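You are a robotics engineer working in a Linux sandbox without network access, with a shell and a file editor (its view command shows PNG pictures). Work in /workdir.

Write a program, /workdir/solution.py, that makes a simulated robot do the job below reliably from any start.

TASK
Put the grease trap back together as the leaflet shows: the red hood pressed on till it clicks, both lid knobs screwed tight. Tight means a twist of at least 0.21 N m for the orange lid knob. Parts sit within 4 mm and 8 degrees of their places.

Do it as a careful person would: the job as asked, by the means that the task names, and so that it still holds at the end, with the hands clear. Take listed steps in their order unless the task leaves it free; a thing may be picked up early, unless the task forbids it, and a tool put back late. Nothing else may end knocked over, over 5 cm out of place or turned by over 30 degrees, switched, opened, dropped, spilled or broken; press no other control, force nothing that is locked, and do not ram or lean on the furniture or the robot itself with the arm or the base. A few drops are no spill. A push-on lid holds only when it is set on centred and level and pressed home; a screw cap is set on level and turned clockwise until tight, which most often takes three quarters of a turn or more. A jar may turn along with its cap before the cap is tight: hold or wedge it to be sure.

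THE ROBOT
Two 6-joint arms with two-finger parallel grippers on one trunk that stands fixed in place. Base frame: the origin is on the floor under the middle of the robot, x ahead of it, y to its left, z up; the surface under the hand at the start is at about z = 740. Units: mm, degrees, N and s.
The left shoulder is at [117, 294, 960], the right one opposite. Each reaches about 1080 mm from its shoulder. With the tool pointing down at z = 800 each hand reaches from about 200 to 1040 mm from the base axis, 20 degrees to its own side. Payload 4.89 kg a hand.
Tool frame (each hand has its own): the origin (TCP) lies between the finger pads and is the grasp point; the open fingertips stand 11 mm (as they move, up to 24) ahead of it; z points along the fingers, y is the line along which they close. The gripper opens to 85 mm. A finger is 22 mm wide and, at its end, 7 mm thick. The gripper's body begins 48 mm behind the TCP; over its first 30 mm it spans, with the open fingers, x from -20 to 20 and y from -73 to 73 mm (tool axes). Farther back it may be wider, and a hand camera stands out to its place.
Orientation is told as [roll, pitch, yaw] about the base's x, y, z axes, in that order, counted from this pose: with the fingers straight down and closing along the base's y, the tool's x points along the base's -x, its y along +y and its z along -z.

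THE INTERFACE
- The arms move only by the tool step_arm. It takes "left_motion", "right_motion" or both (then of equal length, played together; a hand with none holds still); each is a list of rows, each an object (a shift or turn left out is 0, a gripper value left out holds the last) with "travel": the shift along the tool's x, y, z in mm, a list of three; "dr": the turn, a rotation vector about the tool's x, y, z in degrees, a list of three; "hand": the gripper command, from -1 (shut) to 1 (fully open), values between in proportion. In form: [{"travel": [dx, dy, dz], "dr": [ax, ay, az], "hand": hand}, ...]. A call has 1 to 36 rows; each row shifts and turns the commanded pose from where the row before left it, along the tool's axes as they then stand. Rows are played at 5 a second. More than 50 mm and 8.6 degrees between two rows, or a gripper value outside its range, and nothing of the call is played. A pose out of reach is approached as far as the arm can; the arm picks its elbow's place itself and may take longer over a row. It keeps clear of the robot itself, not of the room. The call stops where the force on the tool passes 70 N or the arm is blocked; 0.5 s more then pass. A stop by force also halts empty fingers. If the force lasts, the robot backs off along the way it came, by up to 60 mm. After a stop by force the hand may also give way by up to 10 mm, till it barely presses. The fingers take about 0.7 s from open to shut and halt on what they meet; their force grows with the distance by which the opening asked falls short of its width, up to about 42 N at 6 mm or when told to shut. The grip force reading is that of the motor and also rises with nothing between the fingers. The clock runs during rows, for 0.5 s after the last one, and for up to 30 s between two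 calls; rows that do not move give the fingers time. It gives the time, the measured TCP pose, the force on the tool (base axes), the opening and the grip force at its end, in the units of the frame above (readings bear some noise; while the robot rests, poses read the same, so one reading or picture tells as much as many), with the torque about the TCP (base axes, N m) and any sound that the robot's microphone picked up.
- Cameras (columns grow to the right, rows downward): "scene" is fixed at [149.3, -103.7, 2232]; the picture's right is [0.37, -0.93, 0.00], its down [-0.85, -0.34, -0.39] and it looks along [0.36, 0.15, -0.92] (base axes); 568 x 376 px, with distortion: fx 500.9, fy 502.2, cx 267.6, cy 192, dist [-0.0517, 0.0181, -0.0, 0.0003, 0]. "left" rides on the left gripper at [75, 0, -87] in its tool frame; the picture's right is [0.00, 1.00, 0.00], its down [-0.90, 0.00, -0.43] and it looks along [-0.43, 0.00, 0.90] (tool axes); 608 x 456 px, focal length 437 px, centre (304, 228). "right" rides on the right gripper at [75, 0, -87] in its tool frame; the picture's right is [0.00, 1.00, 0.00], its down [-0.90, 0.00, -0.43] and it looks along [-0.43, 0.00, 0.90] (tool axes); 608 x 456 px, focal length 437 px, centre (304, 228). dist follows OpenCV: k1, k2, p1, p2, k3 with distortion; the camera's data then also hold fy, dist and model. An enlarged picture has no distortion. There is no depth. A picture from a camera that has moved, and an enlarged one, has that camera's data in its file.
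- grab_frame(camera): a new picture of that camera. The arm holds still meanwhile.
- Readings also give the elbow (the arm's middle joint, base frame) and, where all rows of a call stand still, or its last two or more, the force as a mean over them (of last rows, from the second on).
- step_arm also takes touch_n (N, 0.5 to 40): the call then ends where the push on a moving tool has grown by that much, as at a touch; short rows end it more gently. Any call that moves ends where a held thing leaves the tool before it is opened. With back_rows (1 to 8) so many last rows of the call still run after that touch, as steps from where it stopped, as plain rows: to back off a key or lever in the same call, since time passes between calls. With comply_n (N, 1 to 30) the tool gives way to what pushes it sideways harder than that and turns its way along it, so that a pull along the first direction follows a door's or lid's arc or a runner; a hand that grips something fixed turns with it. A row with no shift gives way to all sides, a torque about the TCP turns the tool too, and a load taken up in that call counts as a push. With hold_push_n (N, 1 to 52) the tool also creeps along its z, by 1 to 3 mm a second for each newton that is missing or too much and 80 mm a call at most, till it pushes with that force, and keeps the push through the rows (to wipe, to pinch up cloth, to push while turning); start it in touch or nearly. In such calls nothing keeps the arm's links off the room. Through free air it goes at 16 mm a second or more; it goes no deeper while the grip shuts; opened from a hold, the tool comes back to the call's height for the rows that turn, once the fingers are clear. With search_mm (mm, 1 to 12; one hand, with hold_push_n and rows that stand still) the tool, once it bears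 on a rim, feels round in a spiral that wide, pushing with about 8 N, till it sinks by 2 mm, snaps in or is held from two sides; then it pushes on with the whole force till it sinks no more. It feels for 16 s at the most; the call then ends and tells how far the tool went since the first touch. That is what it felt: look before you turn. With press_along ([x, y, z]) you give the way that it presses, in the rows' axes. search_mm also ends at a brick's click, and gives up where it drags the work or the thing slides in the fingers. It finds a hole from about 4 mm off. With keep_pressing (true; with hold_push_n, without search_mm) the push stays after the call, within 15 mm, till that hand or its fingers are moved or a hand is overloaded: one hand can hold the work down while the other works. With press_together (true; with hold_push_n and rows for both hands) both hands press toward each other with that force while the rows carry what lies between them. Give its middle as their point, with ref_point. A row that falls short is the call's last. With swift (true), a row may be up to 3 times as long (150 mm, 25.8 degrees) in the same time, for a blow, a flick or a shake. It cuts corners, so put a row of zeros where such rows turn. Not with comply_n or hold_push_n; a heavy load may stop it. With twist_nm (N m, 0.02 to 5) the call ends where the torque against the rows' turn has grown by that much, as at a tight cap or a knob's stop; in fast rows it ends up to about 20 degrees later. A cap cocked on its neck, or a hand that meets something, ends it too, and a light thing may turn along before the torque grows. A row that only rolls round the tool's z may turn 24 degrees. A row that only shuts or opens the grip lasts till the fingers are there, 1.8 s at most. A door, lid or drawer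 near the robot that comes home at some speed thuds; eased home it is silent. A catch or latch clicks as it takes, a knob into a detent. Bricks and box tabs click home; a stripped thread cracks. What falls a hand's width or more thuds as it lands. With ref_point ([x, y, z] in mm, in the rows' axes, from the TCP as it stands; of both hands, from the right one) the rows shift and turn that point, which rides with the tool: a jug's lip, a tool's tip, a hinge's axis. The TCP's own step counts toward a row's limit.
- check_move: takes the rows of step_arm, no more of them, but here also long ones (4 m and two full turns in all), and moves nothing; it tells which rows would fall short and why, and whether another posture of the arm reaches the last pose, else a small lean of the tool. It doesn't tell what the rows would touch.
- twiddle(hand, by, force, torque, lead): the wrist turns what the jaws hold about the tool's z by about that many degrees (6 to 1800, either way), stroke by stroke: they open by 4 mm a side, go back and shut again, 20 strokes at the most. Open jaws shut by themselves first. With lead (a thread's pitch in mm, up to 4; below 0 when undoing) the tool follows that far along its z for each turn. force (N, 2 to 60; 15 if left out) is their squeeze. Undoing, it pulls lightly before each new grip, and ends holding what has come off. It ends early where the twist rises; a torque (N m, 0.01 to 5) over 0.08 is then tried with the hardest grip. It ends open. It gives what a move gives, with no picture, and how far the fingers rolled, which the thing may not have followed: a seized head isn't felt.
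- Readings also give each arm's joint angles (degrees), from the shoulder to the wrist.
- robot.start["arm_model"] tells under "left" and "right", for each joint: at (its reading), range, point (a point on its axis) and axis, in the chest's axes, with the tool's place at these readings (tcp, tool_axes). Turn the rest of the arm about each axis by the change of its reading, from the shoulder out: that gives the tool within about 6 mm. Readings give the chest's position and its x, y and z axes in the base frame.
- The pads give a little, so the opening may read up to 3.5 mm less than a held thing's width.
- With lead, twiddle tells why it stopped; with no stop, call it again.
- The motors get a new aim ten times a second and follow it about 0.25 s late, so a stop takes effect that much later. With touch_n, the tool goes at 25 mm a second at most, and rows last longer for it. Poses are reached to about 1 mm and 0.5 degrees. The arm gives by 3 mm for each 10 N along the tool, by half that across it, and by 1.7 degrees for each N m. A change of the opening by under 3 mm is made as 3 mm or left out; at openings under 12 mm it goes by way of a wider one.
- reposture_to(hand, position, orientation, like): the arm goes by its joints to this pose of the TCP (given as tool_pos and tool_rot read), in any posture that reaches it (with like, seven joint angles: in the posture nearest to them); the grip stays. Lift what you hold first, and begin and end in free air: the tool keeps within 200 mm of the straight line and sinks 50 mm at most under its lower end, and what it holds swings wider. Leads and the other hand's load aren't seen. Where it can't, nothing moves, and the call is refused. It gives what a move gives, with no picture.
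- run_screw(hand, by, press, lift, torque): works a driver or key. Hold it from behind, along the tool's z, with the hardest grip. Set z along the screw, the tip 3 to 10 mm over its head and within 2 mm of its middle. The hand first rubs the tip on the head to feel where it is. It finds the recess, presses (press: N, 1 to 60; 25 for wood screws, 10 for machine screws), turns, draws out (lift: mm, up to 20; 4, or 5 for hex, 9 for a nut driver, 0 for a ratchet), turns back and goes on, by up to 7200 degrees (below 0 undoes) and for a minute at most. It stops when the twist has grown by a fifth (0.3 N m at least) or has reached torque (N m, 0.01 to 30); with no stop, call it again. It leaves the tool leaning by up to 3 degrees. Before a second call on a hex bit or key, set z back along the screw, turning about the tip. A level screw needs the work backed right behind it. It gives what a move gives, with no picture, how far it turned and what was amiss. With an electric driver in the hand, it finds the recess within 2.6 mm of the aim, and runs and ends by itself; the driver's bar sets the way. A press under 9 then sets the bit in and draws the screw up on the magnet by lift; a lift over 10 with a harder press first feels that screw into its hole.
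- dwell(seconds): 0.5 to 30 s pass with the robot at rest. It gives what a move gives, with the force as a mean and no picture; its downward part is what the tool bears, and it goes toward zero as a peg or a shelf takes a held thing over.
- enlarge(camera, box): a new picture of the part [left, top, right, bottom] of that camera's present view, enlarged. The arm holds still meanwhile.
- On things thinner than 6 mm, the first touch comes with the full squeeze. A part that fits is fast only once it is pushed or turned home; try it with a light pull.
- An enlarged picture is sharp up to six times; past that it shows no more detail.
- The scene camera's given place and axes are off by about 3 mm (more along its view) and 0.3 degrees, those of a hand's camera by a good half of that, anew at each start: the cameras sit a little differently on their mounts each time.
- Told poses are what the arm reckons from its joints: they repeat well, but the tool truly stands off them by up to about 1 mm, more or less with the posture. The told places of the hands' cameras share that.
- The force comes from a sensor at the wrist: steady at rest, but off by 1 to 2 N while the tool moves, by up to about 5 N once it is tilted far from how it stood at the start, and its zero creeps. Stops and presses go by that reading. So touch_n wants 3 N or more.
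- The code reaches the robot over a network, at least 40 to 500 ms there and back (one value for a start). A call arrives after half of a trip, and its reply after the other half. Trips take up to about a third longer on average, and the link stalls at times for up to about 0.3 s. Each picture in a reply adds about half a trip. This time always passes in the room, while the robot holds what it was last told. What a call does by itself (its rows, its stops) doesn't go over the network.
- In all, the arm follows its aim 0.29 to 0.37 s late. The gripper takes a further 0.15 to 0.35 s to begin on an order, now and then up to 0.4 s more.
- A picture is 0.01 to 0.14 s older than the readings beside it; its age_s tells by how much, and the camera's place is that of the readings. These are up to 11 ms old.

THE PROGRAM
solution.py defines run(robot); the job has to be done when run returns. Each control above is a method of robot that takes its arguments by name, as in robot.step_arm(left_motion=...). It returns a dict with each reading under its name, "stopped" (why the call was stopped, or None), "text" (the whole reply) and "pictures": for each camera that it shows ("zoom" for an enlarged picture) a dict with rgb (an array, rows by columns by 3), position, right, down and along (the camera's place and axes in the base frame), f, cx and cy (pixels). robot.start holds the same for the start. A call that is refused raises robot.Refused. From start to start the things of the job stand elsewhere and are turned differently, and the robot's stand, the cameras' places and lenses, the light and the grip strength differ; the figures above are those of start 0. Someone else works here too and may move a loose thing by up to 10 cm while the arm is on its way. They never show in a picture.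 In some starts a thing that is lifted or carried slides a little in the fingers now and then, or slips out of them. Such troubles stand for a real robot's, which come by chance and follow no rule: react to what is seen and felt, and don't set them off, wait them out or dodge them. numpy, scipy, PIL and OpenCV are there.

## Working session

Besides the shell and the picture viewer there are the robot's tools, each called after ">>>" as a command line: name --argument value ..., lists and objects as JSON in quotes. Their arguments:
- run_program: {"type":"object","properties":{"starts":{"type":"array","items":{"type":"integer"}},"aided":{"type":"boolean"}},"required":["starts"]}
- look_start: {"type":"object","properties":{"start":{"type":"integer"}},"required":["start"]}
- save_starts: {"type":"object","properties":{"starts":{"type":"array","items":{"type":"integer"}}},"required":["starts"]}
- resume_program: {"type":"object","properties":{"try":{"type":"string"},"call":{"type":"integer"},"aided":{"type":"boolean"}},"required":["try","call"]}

Start 0 reads:
time_s: 0.0
left_tool_pos: [591.0, 513.1, 1066.6]
left_tool_rot: [0.0, 0.0, 0.0]
left_force: [0.0, 0.0, 0.0]
left_wrist_torque: [0.0, 0.0, 0.0]
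left_grip_width: 85.3
left_grip_force: 0.1
left_joint angles: [-24.3, 5.0, 0.0, 95.9, 101.0, 90.0, -24.3]
left_elbow: [97.1, 429.0, 1383.0]
right_tool_pos: [473.8, -29.0, 1112.3]
right_tool_rot: [0.0, 0.0, 0.0]
right_force: [0.0, 0.0, 0.0]
right_wrist_torque: [0.0, 0.0, 0.0]
right_grip_width: 85.3
right_grip_force: 0.0
right_joint angles: [29.8, 8.4, 0.0, 85.4, 93.8, 90.0, 29.8]
right_elbow: [110.0, -382.9, 1379.8]
chest position: [0.2, 0.1, 959.9]
chest axes: [[1.0, 0.0, 0.0], [0.0, 1.0, 0.0], [0.0, 0.0, 1.0]]
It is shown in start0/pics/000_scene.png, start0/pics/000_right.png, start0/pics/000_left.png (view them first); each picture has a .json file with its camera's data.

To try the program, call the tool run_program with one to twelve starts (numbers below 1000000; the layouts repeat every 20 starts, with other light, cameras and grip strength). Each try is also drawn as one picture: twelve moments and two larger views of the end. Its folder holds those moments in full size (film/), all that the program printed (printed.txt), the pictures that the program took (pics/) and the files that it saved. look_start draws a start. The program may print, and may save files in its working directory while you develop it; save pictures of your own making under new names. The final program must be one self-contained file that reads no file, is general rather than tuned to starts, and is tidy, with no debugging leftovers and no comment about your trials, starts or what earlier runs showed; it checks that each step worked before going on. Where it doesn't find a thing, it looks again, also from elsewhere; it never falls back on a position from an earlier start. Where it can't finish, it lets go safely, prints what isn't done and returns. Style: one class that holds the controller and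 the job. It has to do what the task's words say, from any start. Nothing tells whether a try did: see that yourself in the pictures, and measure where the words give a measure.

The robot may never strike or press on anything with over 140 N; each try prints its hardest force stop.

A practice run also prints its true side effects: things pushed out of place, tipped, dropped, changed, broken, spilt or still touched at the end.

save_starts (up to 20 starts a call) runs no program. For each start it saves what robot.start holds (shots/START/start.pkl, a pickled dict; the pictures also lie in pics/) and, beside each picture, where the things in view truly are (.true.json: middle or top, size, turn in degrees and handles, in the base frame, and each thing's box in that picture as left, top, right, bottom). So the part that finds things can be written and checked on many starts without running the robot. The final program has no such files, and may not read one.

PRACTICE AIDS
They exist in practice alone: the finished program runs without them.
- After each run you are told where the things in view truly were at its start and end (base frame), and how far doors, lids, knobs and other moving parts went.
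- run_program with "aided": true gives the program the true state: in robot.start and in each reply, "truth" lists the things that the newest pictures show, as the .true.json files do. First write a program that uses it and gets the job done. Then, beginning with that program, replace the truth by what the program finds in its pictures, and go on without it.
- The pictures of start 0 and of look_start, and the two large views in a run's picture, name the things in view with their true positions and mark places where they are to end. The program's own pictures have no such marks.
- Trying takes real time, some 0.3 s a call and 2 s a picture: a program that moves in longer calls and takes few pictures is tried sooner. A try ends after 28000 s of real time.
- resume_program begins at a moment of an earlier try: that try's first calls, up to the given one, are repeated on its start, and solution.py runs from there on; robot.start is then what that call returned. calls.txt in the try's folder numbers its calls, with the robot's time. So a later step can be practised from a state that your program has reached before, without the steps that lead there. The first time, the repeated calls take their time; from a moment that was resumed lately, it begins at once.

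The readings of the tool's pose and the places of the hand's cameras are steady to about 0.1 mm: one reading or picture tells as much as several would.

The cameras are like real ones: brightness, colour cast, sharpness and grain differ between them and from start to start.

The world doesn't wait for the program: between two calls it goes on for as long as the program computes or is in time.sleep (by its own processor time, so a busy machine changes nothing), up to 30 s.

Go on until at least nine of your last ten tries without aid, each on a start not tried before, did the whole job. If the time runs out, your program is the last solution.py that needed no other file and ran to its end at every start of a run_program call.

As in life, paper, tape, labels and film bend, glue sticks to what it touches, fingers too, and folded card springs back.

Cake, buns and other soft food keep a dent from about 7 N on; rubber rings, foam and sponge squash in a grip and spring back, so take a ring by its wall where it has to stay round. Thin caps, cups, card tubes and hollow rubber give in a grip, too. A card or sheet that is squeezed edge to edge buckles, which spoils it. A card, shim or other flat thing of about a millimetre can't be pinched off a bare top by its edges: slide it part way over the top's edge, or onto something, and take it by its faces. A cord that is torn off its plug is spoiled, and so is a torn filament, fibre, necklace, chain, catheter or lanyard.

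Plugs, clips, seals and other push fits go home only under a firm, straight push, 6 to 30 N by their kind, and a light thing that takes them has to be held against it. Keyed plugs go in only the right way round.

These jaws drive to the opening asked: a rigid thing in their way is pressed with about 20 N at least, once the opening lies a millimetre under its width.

```bash
cd /workdir; ls -laR . | head -50; cat start0/pics/*.json; nproc; free -g; python3 -c "import cv2, numpy, scipy; print(cv2.__version__, numpy.__version__, scipy.__version__)"
```

```text
.:
total 16
drwxr-xr-x  4 agent agent 4096 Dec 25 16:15 .
drwxr-xr-x 22 root  root  4096 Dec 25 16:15 ..
drwxr-xr-x  2 agent agent 4096 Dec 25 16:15 pics
drwxr-xr-x  3 agent agent 4096 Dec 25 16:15 start0

./pics:
total 8
drwxr-xr-x 2 agent agent 4096 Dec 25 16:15 .
drwxr-xr-x 4 agent agent 4096 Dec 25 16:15 ..

./start0:
total 12
drwxr-xr-x 3 agent agent 4096 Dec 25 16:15 .
drwxr-xr-x 4 agent agent 4096 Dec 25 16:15 ..
drwxr-xr-x 2 agent agent 4096 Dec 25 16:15 pics

./start0/pics:
total 1120
drwxr-xr-x 2 agent agent   4096 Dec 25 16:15 .
drwxr-xr-x 3 agent agent   4096 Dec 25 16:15 ..
-rw-r--r-- 1 agent agent    194 Jan  1  1970 000_left.json
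-rw-r--r-- 1 agent agent 351754 Jan  1  1970 000_left.png
-rw-r--r-- 1 agent agent    194 Jan  1  1970 000_right.json
-rw-r--r-- 1 agent agent 374815 Jan  1  1970 000_right.png
-rw-r--r-- 1 agent agent    273 Jan  1  1970 000_scene.json
-rw-r--r-- 1 agent agent 396888 Jan  1  1970 000_scene.png
{"position": [516.6, 512.7, 1153.3], "right": [0.0004, 1.0, -0.0014], "down": [0.9026, 0.0003, 0.4306], "along": [0.4306, -0.0014, -0.9026], "f": 436.9, "cx": 304.0, "cy": 228.0, "age_s": 0.042}{"position": [399.0, -29.0, 1199.5], "right": [0.0012, 1.0, -0.0002], "down": [0.9026, -0.001, 0.4305], "along": [0.4305, -0.0008, -0.9026], "f": 436.9, "cx": 304.0, "cy": 228.0, "age_s": 0.032}{"position": [149.3, -103.7, 2232.0], "right": [0.3743, -0.9273, 0.0], "down": [-0.8537, -0.3445, -0.3906], "along": [0.3622, 0.1462, -0.9206], "f": 500.9, "cx": 267.6, "cy": 192.0, "fy": 502.2, "dist": [-0.0517, 0.0181, -0.0, 0.0003, 0], "model": "radial", "age_s": 0.078}2
               total        used        free      shared  buff/cache   available
Mem:               3           0           3           0           0           3
Swap:              0           0           0
4.12.0 2.3.5 1.16.1
```

View /workdir/start0/pics/000_scene.png

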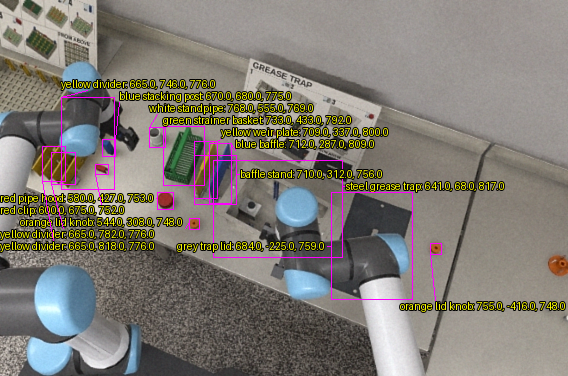

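View /workdir/start0/pics/000_right.png

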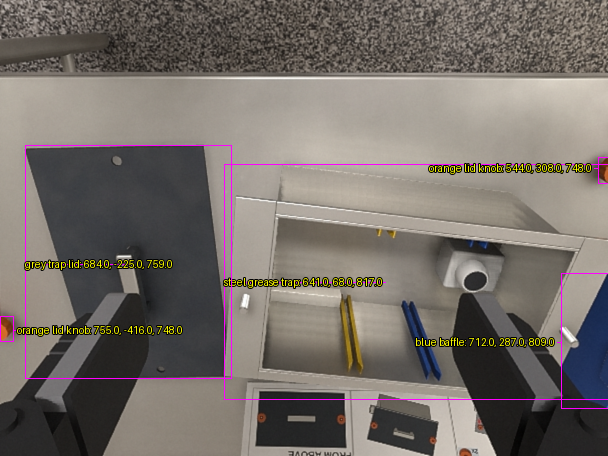

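View /workdir/start0/pics/000_left.png

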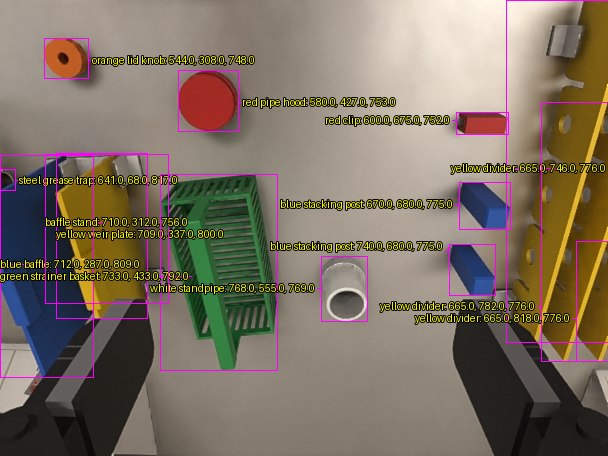

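>>> save_starts --starts '[0,1,2,3,4,5,6,7,8,9,10,11,12,13,14,15,16,17,18,19]'

```text
shots/0: start.pkl, pics/000_scene.true.json, pics/000_right.true.json, pics/000_left.true.json
shots/1: start.pkl, pics/000_scene.true.json, pics/000_right.true.json, pics/000_left.true.json
shots/2: start.pkl, pics/000_scene.true.json, pics/000_right.true.json, pics/000_left.true.json
shots/3: start.pkl, pics/000_scene.true.json, pics/000_right.true.json, pics/000_left.true.json
shots/4: start.pkl, pics/000_scene.true.json, pics/000_right.true.json, pics/000_left.true.json
shots/5: start.pkl, pics/000_scene.true.json, pics/000_right.true.json, pics/000_left.true.json
shots/6: start.pkl, pics/000_scene.true.json, pics/000_right.true.json, pics/000_left.true.json
shots/7: start.pkl, pics/000_scene.true.json, pics/000_right.true.json, pics/000_left.true.json
shots/8: start.pkl, pics/000_scene.true.json, pics/000_right.true.json, pics/000_left.true.json
shots/9: start.pkl, pics/000_scene.true.json, pics/000_right.true.json, pics/000_left.true.json
shots/10: start.pkl, pics/000_scene.true.json, pics/000_right.true.json, pics/000_left.true.json
shots/11: start.pkl, pics/000_scene.true.json, pics/000_right.true.json, pics/000_left.true.json
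shots/12: start.pkl, pics/000_scene.true.json, pics/000_right.true.json, pics/000_left.true.json
shots/13: start.pkl, pics/000_scene.true.json, pics/000_right.true.json, pics/000_left.true.json
shots/14: start.pkl, pics/000_scene.true.json, pics/000_right.true.json, pics/000_left.true.json
shots/15: start.pkl, pics/000_scene.true.json, pics/000_right.true.json, pics/000_left.true.json
shots/16: start.pkl, pics/000_scene.true.json, pics/000_right.true.json, pics/000_left.true.json
shots/17: start.pkl, pics/000_scene.true.json, pics/000_right.true.json, pics/000_left.true.json
shots/18: start.pkl, pics/000_scene.true.json, pics/000_right.true.json, pics/000_left.true.json
shots/19: start.pkl, pics/000_scene.true.json, pics/000_right.true.json, pics/000_left.true.json
```

>>> look_start --start 1

```text
time_s: 0.0
left_tool_pos: [485.9, 421.1, 1069.1]
left_tool_rot: [0.0, 0.0, 0.1]
left_force: [0.0, 0.0, 0.0]
left_wrist_torque: [0.0, 0.0, 0.0]
left_grip_width: 85.0
left_grip_force: 0.0
left_joint angles: [-18.5, -11.2, 0.0, 110.9, 99.7, 90.0, -18.4]
left_elbow: [-15.8, 387.2, 1376.7]
right_tool_pos: [579.5, -146.0, 1114.4]
right_tool_rot: [0.0, -0.1, 0.0]
right_force: [0.0, 0.0, 0.0]
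right_wrist_torque: [0.0, 0.0, 0.0]
right_grip_width: 85.0
right_grip_force: 0.1
right_joint angles: [14.6, 10.8, 0.0, 82.3, 93.2, 90.0, 14.7]
right_elbow: [135.9, -393.2, 1377.0]
chest position: [-0.0, -0.0, 959.9]
chest axes: [[1.0, 0.0, 0.0], [0.0, 1.0, 0.0], [0.0, 0.0, 1.0]]
pictures: runs/002_start1/pics/000_scene.png, runs/002_start1/pics/000_right.png, runs/002_start1/pics/000_left.png
```

```bash
cd /workdir; ls shots/0 shots/0/pics; for c in scene right left; do python3 -c "
import json
d=json.load(open('shots/0/pics/000_$c.true.json'))
print(type(d))
for t in (d if isinstance(d,list) else d.items()): print(t)
"; done; python3 -c "
import pickle
d=pickle.load(open('shots/0/start.pkl','rb'))
for k,v in d.items():
    if k!='pictures': print(k, v)
for k,v in d['pictures'].items(): print(k, {a:(b if a!='rgb' else b.shape) for a,b in v.items()})
"
```

```text
shots/0:
pics
start.pkl

shots/0/pics:
000_left.json
000_left.png
000_left.true.json
000_right.json
000_right.png
000_right.true.json
000_scene.json
000_scene.png
000_scene.true.json
<class 'dict'>
('time_s', 0.0)
('things', [{'name': 'steel grease trap', 'centre': [641.0, 68.0, 817.0], 'size': [324.0, 190.0, 155.0], 'yaw': 83.0, 'tilt': 0, 'foot_top_z': [740.0, 895.0], 'box': [213, 160, 342, 257]}, {'name': 'yellow weir plate', 'centre': [709.0, 337.0, 800.0], 'size': [12.0, 160.0, 109.0], 'yaw': -87.0, 'tilt': 0, 'foot_top_z': [746.0, 855.0], 'box': [194, 141, 217, 198]}, {'name': 'blue baffle', 'centre': [712.0, 287.0, 809.0], 'size': [12.0, 160.0, 127.0], 'yaw': -87.0, 'tilt': 0, 'foot_top_z': [746.0, 873.0], 'box': [209, 143, 231, 203]}, {'name': 'green strainer basket', 'centre': [733.0, 433.0, 792.0], 'size': [80.0, 154.0, 104.0], 'yaw': 96.0, 'tilt': 0, 'foot_top_z': [740.0, 844.0], 'box': [163, 126,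 204, 185]}, {'name': 'white standpipe', 'centre': [768.0, 555.0, 769.0], 'size': [47.0, 47.0, 58.0], 'yaw': 116.0, 'tilt': 0, 'foot_top_z': [740.0, 798.0], 'box': [149, 127, 165, 147]}, {'name': 'grey trap lid', 'centre': [684.0, -225.0, 759.0], 'size': [324.0, 190.0, 38.0], 'yaw': 1.0, 'tilt': 0, 'foot_top_z': [740.0, 778.0], 'box': [331, 192, 412, 299]}, {'name': 'red pipe hood', 'centre': [580.0, 427.0, 753.0], 'size': [50.0, 50.0, 26.0], 'yaw': 165.0, 'tilt': 0, 'foot_top_z': [740.0, 766.0], 'box': [157, 192, 173, 209]}, {'name': 'orange lid knob', 'centre': [544.0, 308.0, 748.0], 'size': [32.0, 32.0, 17.0], 'yaw': -120.0, 'tilt': 0, 'foot_top_z': [740.0, 757.0], 'box': [189, 218, 199, 229]}, {'name': 'orange lid knob', 'centre': [755.0, -416.0, 748.0], 'size': [32.0, 32.0, 17.0], 'yaw': -174.0, 'tilt': 0, 'foot_top_z': [740.0, 757.0], 'box': [430, 243, 441, 254]}, {'name': 'blue stacking post', 'centre': [670.0, 680.0, 775.0], 'size': [20.0, 20.0, 70.0], 'yaw': -90.0, 'tilt': 0, 'foot_top_z': [740.0, 810.0], 'box': [102, 139, 115, 156]}, {'name': 'red clip', 'centre': [600.0, 675.0, 752.0], 'size': [36.0, 15.0, 24.0], 'yaw': -90.0, 'tilt': 0, 'foot_top_z': [740.0, 764.0], 'box': [95, 164, 108, 174]}, {'name': 'blue stacking post', 'centre': [740.0, 680.0, 775.0], 'size': [20.0, 20.0, 70.0], 'yaw': -90.0, 'tilt': 0, 'foot_top_z': [740.0, 810.0]}, {'name': 'yellow divider', 'centre': [665.0, 746.0, 776.0], 'size': [334.0, 4.0, 60.0], 'yaw': 0.0, 'tilt': 0, 'foot_top_z': [746.0, 806.0], 'box': [61, 97, 114, 189]}, {'name': 'baffle stand', 'centre': [710.0, 312.0, 756.0], 'size': [90.0, 152.0, 32.0], 'yaw': -87.0, 'tilt': 0, 'foot_top_z': [740.0, 772.0], 'box': [194, 155, 236, 204]}, {'name': 'yellow divider', 'centre': [665.0, 782.0, 776.0], 'size': [334.0, 4.0, 60.0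], 'yaw': 0.0, 'tilt': 0, 'foot_top_z': [746.0, 806.0], 'box': [51, 152, 75, 184]}, {'name': 'yellow divider', 'centre': [665.0, 818.0, 776.0], 'size': [334.0, 4.0, 60.0], 'yaw': 0.0, 'tilt': 0, 'foot_top_z': [746.0, 806.0], 'box': [42, 146, 65, 181]}])
<class 'dict'>
('time_s', 0.0)
('things', [{'name': 'steel grease trap', 'centre': [641.0, 68.0, 817.0], 'size': [324.0, 190.0, 155.0], 'yaw': 83.0, 'tilt': 0, 'foot_top_z': [740.0, 895.0], 'box': [224, 164, 608, 399]}, {'name': 'yellow weir plate', 'centre': [709.0, 337.0, 800.0], 'size': [12.0, 160.0, 109.0], 'yaw': -87.0, 'tilt': 0, 'foot_top_z': [746.0, 855.0]}, {'name': 'blue baffle', 'centre': [712.0, 287.0, 809.0], 'size': [12.0, 160.0, 127.0], 'yaw': -87.0, 'tilt': 0, 'foot_top_z': [746.0, 873.0], 'box': [561, 273, 608, 408]}, {'name': 'green strainer basket', 'centre': [733.0, 433.0, 792.0], 'size': [80.0, 154.0, 104.0], 'yaw': 96.0, 'tilt': 0, 'foot_top_z': [740.0, 844.0]}, {'name': 'white standpipe', 'centre': [768.0, 555.0, 769.0], 'size': [47.0, 47.0, 58.0], 'yaw': 116.0, 'tilt': 0, 'foot_top_z': [740.0, 798.0]}, {'name': 'grey trap lid', 'centre': [684.0, -225.0, 759.0], 'size': [324.0, 190.0, 38.0], 'yaw': 1.0, 'tilt': 0, 'foot_top_z': [740.0, 778.0], 'box': [25, 145, 231, 378]}, {'name': 'red pipe hood', 'centre': [580.0, 427.0, 753.0], 'size': [50.0, 50.0, 26.0], 'yaw': 165.0, 'tilt': 0, 'foot_top_z': [740.0, 766.0]}, {'name': 'orange lid knob', 'centre': [544.0, 308.0, 748.0], 'size': [32.0, 32.0, 17.0], 'yaw': -120.0, 'tilt': 0, 'foot_top_z': [740.0, 757.0], 'box': [598, 157, 608, 183]}, {'name': 'orange lid knob', 'centre': [755.0, -416.0, 748.0], 'size': [32.0, 32.0, 17.0], 'yaw': -174.0, 'tilt': 0, 'foot_top_z': [740.0, 757.0], 'box': [0, 316, 13, 341]}, {'name': 'blue stacking post', 'centre': [670.0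, 680.0, 775.0], 'size': [20.0, 20.0, 70.0], 'yaw': -90.0, 'tilt': 0, 'foot_top_z': [740.0, 810.0]}, {'name': 'red clip', 'centre': [600.0, 675.0, 752.0], 'size': [36.0, 15.0, 24.0], 'yaw': -90.0, 'tilt': 0, 'foot_top_z': [740.0, 764.0]}, {'name': 'blue stacking post', 'centre': [740.0, 680.0, 775.0], 'size': [20.0, 20.0, 70.0], 'yaw': -90.0, 'tilt': 0, 'foot_top_z': [740.0, 810.0]}, {'name': 'yellow divider', 'centre': [665.0, 746.0, 776.0], 'size': [334.0, 4.0, 60.0], 'yaw': 0.0, 'tilt': 0, 'foot_top_z': [746.0, 806.0]}, {'name': 'baffle stand', 'centre': [710.0, 312.0, 756.0], 'size': [90.0, 152.0, 32.0], 'yaw': -87.0, 'tilt': 0, 'foot_top_z': [740.0, 772.0]}, {'name': 'yellow divider', 'centre': [665.0, 782.0, 776.0], 'size': [334.0, 4.0, 60.0], 'yaw': 0.0, 'tilt': 0, 'foot_top_z': [746.0, 806.0]}, {'name': 'yellow divider', 'centre': [665.0, 818.0, 776.0], 'size': [334.0, 4.0, 60.0], 'yaw': 0.0, 'tilt': 0, 'foot_top_z': [746.0, 806.0]}])
<class 'dict'>
('time_s', 0.0)
('things', [{'name': 'steel grease trap', 'centre': [641.0, 68.0, 817.0], 'size': [324.0, 190.0, 155.0], 'yaw': 83.0, 'tilt': 0, 'foot_top_z': [740.0, 895.0], 'box': [0, 169, 15, 190]}, {'name': 'yellow weir plate', 'centre': [709.0, 337.0, 800.0], 'size': [12.0, 160.0, 109.0], 'yaw': -87.0, 'tilt': 0, 'foot_top_z': [746.0, 855.0], 'box': [56, 153, 147, 318]}, {'name': 'blue baffle', 'centre': [712.0, 287.0, 809.0], 'size': [12.0, 160.0, 127.0], 'yaw': -87.0, 'tilt': 0, 'foot_top_z': [746.0, 873.0], 'box': [0, 155, 93, 377]}, {'name': 'green strainer basket', 'centre': [733.0, 433.0, 792.0], 'size': [80.0, 154.0, 104.0], 'yaw': 96.0, 'tilt': 0, 'foot_top_z': [740.0, 844.0], 'box': [160, 174, 277, 370]}, {'name': 'white standpipe', 'centre': [768.0, 555.0, 769.0], 'size': [47.0, 47.0, 58.0], 'yaw': 116.0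, 'tilt': 0, 'foot_top_z': [740.0, 798.0], 'box': [321, 256, 367, 321]}, {'name': 'grey trap lid', 'centre': [684.0, -225.0, 759.0], 'size': [324.0, 190.0, 38.0], 'yaw': 1.0, 'tilt': 0, 'foot_top_z': [740.0, 778.0]}, {'name': 'red pipe hood', 'centre': [580.0, 427.0, 753.0], 'size': [50.0, 50.0, 26.0], 'yaw': 165.0, 'tilt': 0, 'foot_top_z': [740.0, 766.0], 'box': [178, 70, 238, 131]}, {'name': 'orange lid knob', 'centre': [544.0, 308.0, 748.0], 'size': [32.0, 32.0, 17.0], 'yaw': -120.0, 'tilt': 0, 'foot_top_z': [740.0, 757.0], 'box': [44, 38, 88, 78]}, {'name': 'orange lid knob', 'centre': [755.0, -416.0, 748.0], 'size': [32.0, 32.0, 17.0], 'yaw': -174.0, 'tilt': 0, 'foot_top_z': [740.0, 757.0]}, {'name': 'blue stacking post', 'centre': [670.0, 680.0, 775.0], 'size': [20.0, 20.0, 70.0], 'yaw': -90.0, 'tilt': 0, 'foot_top_z': [740.0, 810.0], 'box': [459, 182, 510, 229]}, {'name': 'red clip', 'centre': [600.0, 675.0, 752.0], 'size': [36.0, 15.0, 24.0], 'yaw': -90.0, 'tilt': 0, 'foot_top_z': [740.0, 764.0], 'box': [456, 112, 508, 134]}, {'name': 'blue stacking post', 'centre': [740.0, 680.0, 775.0], 'size': [20.0, 20.0, 70.0], 'yaw': -90.0, 'tilt': 0, 'foot_top_z': [740.0, 810.0], 'box': [449, 244, 495, 295]}, {'name': 'yellow divider', 'centre': [665.0, 746.0, 776.0], 'size': [334.0, 4.0, 60.0], 'yaw': 0.0, 'tilt': 0, 'foot_top_z': [746.0, 806.0], 'box': [506, 0, 608, 342]}, {'name': 'baffle stand', 'centre': [710.0, 312.0, 756.0], 'size': [90.0, 152.0, 32.0], 'yaw': -87.0, 'tilt': 0, 'foot_top_z': [740.0, 772.0], 'box': [45, 154, 168, 303]}, {'name': 'yellow divider', 'centre': [665.0, 782.0, 776.0], 'size': [334.0, 4.0, 60.0], 'yaw': 0.0, 'tilt': 0, 'foot_top_z': [746.0, 806.0], 'box': [541, 102, 608, 361]}, {'name': 'yellow divider', 'centre': [665.0, 818.0, 776.0], 'size':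 [334.0, 4.0, 60.0], 'yaw': 0.0, 'tilt': 0, 'foot_top_z': [746.0, 806.0], 'box': [576, 241, 608, 361]}])
stopped None
text time_s: 0.0
left_tool_pos: [591.0, 513.1, 1066.6]
left_tool_rot: [0.0, 0.0, 0.0]
left_force: [0.0, 0.0, 0.0]
left_wrist_torque: [0.0, 0.0, 0.0]
left_grip_width: 85.3
left_grip_force: 0.1
left_joint angles: [-24.3, 5.0, 0.0, 95.9, 101.0, 90.0, -24.3]
left_elbow: [97.1, 429.0, 1383.0]
right_tool_pos: [473.8, -29.0, 1112.3]
right_tool_rot: [0.0, 0.0, 0.0]
right_force: [0.0, 0.0, 0.0]
right_wrist_torque: [0.0, 0.0, 0.0]
right_grip_width: 85.3
right_grip_force: 0.0
right_joint angles: [29.8, 8.4, 0.0, 85.4, 93.8, 90.0, 29.8]
right_elbow: [110.0, -382.9, 1379.8]
chest position: [0.2, 0.1, 959.9]
chest axes: [[1.0, 0.0, 0.0], [0.0, 1.0, 0.0], [0.0, 0.0, 1.0]]
time_s 0.0
left_tool_pos [591.0, 513.1, 1066.6]
left_tool_rot [0.0, 0.0, 0.0]
left_force [0.0, 0.0, 0.0]
left_wrist_torque [0.0, 0.0, 0.0]
left_grip_width 85.3
left_grip_force 0.1
left_joint angles [-24.3, 5.0, 0.0, 95.9, 101.0, 90.0, -24.3]
left_elbow [97.1, 429.0, 1383.0]
right_tool_pos [473.8, -29.0, 1112.3]
right_tool_rot [0.0, 0.0, 0.0]
right_force [0.0, 0.0, 0.0]
right_wrist_torque [0.0, 0.0, 0.0]
right_grip_width 85.3
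right_grip_force 0.0
right_joint angles [29.8, 8.4, 0.0, 85.4, 93.8, 90.0, 29.8]
right_elbow [110.0, -382.9, 1379.8]
chest position [0.2, 0.1, 959.9]
chest axes [[1.0, 0.0, 0.0], [0.0, 1.0, 0.0], [0.0, 0.0, 1.0]]
arm_model {'left': {'at': [-24.34, 5.04, 0.0, 95.95, 100.98, 89.98, -24.34], 'range': [[-170.0, 170.0], [-95.0, 112.0], [0.0, 0.0], [2.0, 164.0], [-66.0, 273.0], [-170.0, 170.0], [-175.0, 175.0]], 'point': [[60.0, 420.0, 0.0], [116.9, 294.3, 0.0], [116.9, 294.3, 0.0], [96.9, 429.0, 423.4], [447.5, 587.6, 348.6], [499.9, 471.9, 348.6], [591.0, 513.1, 248.6]], 'axis': [[0.0, 0.0, -1.0], [-0.4122, 0.9111, 0.0], [0.0, 0.0, 0.0], [-0.4122, 0.9111, 0.0], [0.4122, -0.9111, 0.0], [0.9111, 0.4122, -0.0002], [0.0, 0.0004, 1.0]], 'slides': [False, False, False, False, False, False, False], 'tcp': [591.0, 513.0, 106.6], 'tool_axes': [[-1.0, 0.0, 0.0], [0.0, 1.0, -0.0004], [0.0, -0.0004, -1.0]]}, 'right': {'at': [29.75, 8.41, 0.0, 85.41, 93.82, 89.96, 29.8], 'range': [[-170.0, 170.0], [-95.0, 112.0], [0.0, 0.0], [2.0, 164.0], [-66.0, 273.0], [-170.0, 170.0], [-175.0, 175.0]], 'point': [[60.0, -420.0, 0.0], [-8.5, -300.2, 0.0], [-8.5, -300.2, 0.0], [110.5, -383.1, 420.4], [450.1, -189.0, 394.3], [387.0, -78.7, 394.3], [473.8, -29.0, 294.3]], 'axis': [[0.0, 0.0, 1.0], [-0.4963, 0.8682, 0.0], [0.0, 0.0, 0.0], [-0.4963, 0.8682, 0.0], [0.4963, -0.8682, 0.0], [-0.8682, -0.4963, -0.0001], [-0.0003, 0.0007, -1.0]], 'slides': [False, False, False, False, False, False, False], 'tcp': [473.8, -28.9, 152.3], 'tool_axes': [[-1.0, 0.0008, 0.0003], [0.0008, 1.0, 0.0007], [-0.0003, 0.0007, -1.0]]}}
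scene {'position': array([ 149.3, -103.7, 2232. ]), 'right': array([ 0.3743, -0.9273,  0.    ]), 'down': array([-0.8537, -0.3445, -0.3906]), 'along': array([ 0.3622,  0.1462, -0.9206]), 'f': 500.9, 'cx': 267.6, 'cy': 192.0, 'fy': 502.2, 'dist': array([-0.0517,  0.0181, -0.    ,  0.0003,  0.    ]), 'model': 'radial', 'age_s': 0.078, 'rgb': (376, 568, 3)}
right {'position': array([ 399. ,  -29. , 1199.5]), 'right': array([ 1.2e-03,  1.0e+00, -2.0e-04]), 'down': array([ 0.9026, -0.001 ,  0.4305]), 'along': array([ 4.305e-01, -8.000e-04, -9.026e-01]), 'f': 436.9, 'cx': 304.0, 'cy': 228.0, 'age_s': 0.032, 'rgb': (456, 608, 3)}
left {'position': array([ 516.6,  512.7, 1153.3]), 'right': array([ 4.0e-04,  1.0e+00, -1.4e-03]), 'down': array([9.026e-01, 3.000e-04, 4.306e-01]), 'along': array([ 0.4306, -0.0014, -0.9026]), 'f': 436.9, 'cx': 304.0, 'cy': 228.0, 'age_s': 0.042, 'rgb': (456, 608, 3)}
```

```bash
cd /workdir; mkdir -p tmp; python3 -c "
import cv2, numpy as np
for g in range(2):
    ims=[cv2.imread(f'shots/{i}/pics/000_scene.png') for i in range(g*10,g*10+10)]
    print([i.shape for i in ims])
    ims=[cv2.resize(i,(568,376)) for i in ims]
    for k,i in enumerate(ims): cv2.putText(i,str(g*10+k),(5,25),0,1,(0,0,255),2)
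    ims+= [ims[0]*0]*2
    cv2.imwrite(f'tmp/sc{g}.png',np.vstack([np.hstack(ims[r*3:r*3+3]) for r in range(4)]))
"
```

```text
[(376, 568, 3), (376, 568, 3), (376, 568, 3), (376, 568, 3), (376, 568, 3), (376, 568, 3), (376, 568, 3), (376, 568, 3), (376, 568, 3), (376, 568, 3)]
[(376, 568, 3), (376, 568, 3), (376, 568, 3), (376, 568, 3), (376, 568, 3), (376, 568, 3), (376, 568, 3), (376, 568, 3), (376, 568, 3), (376, 568, 3)]
```

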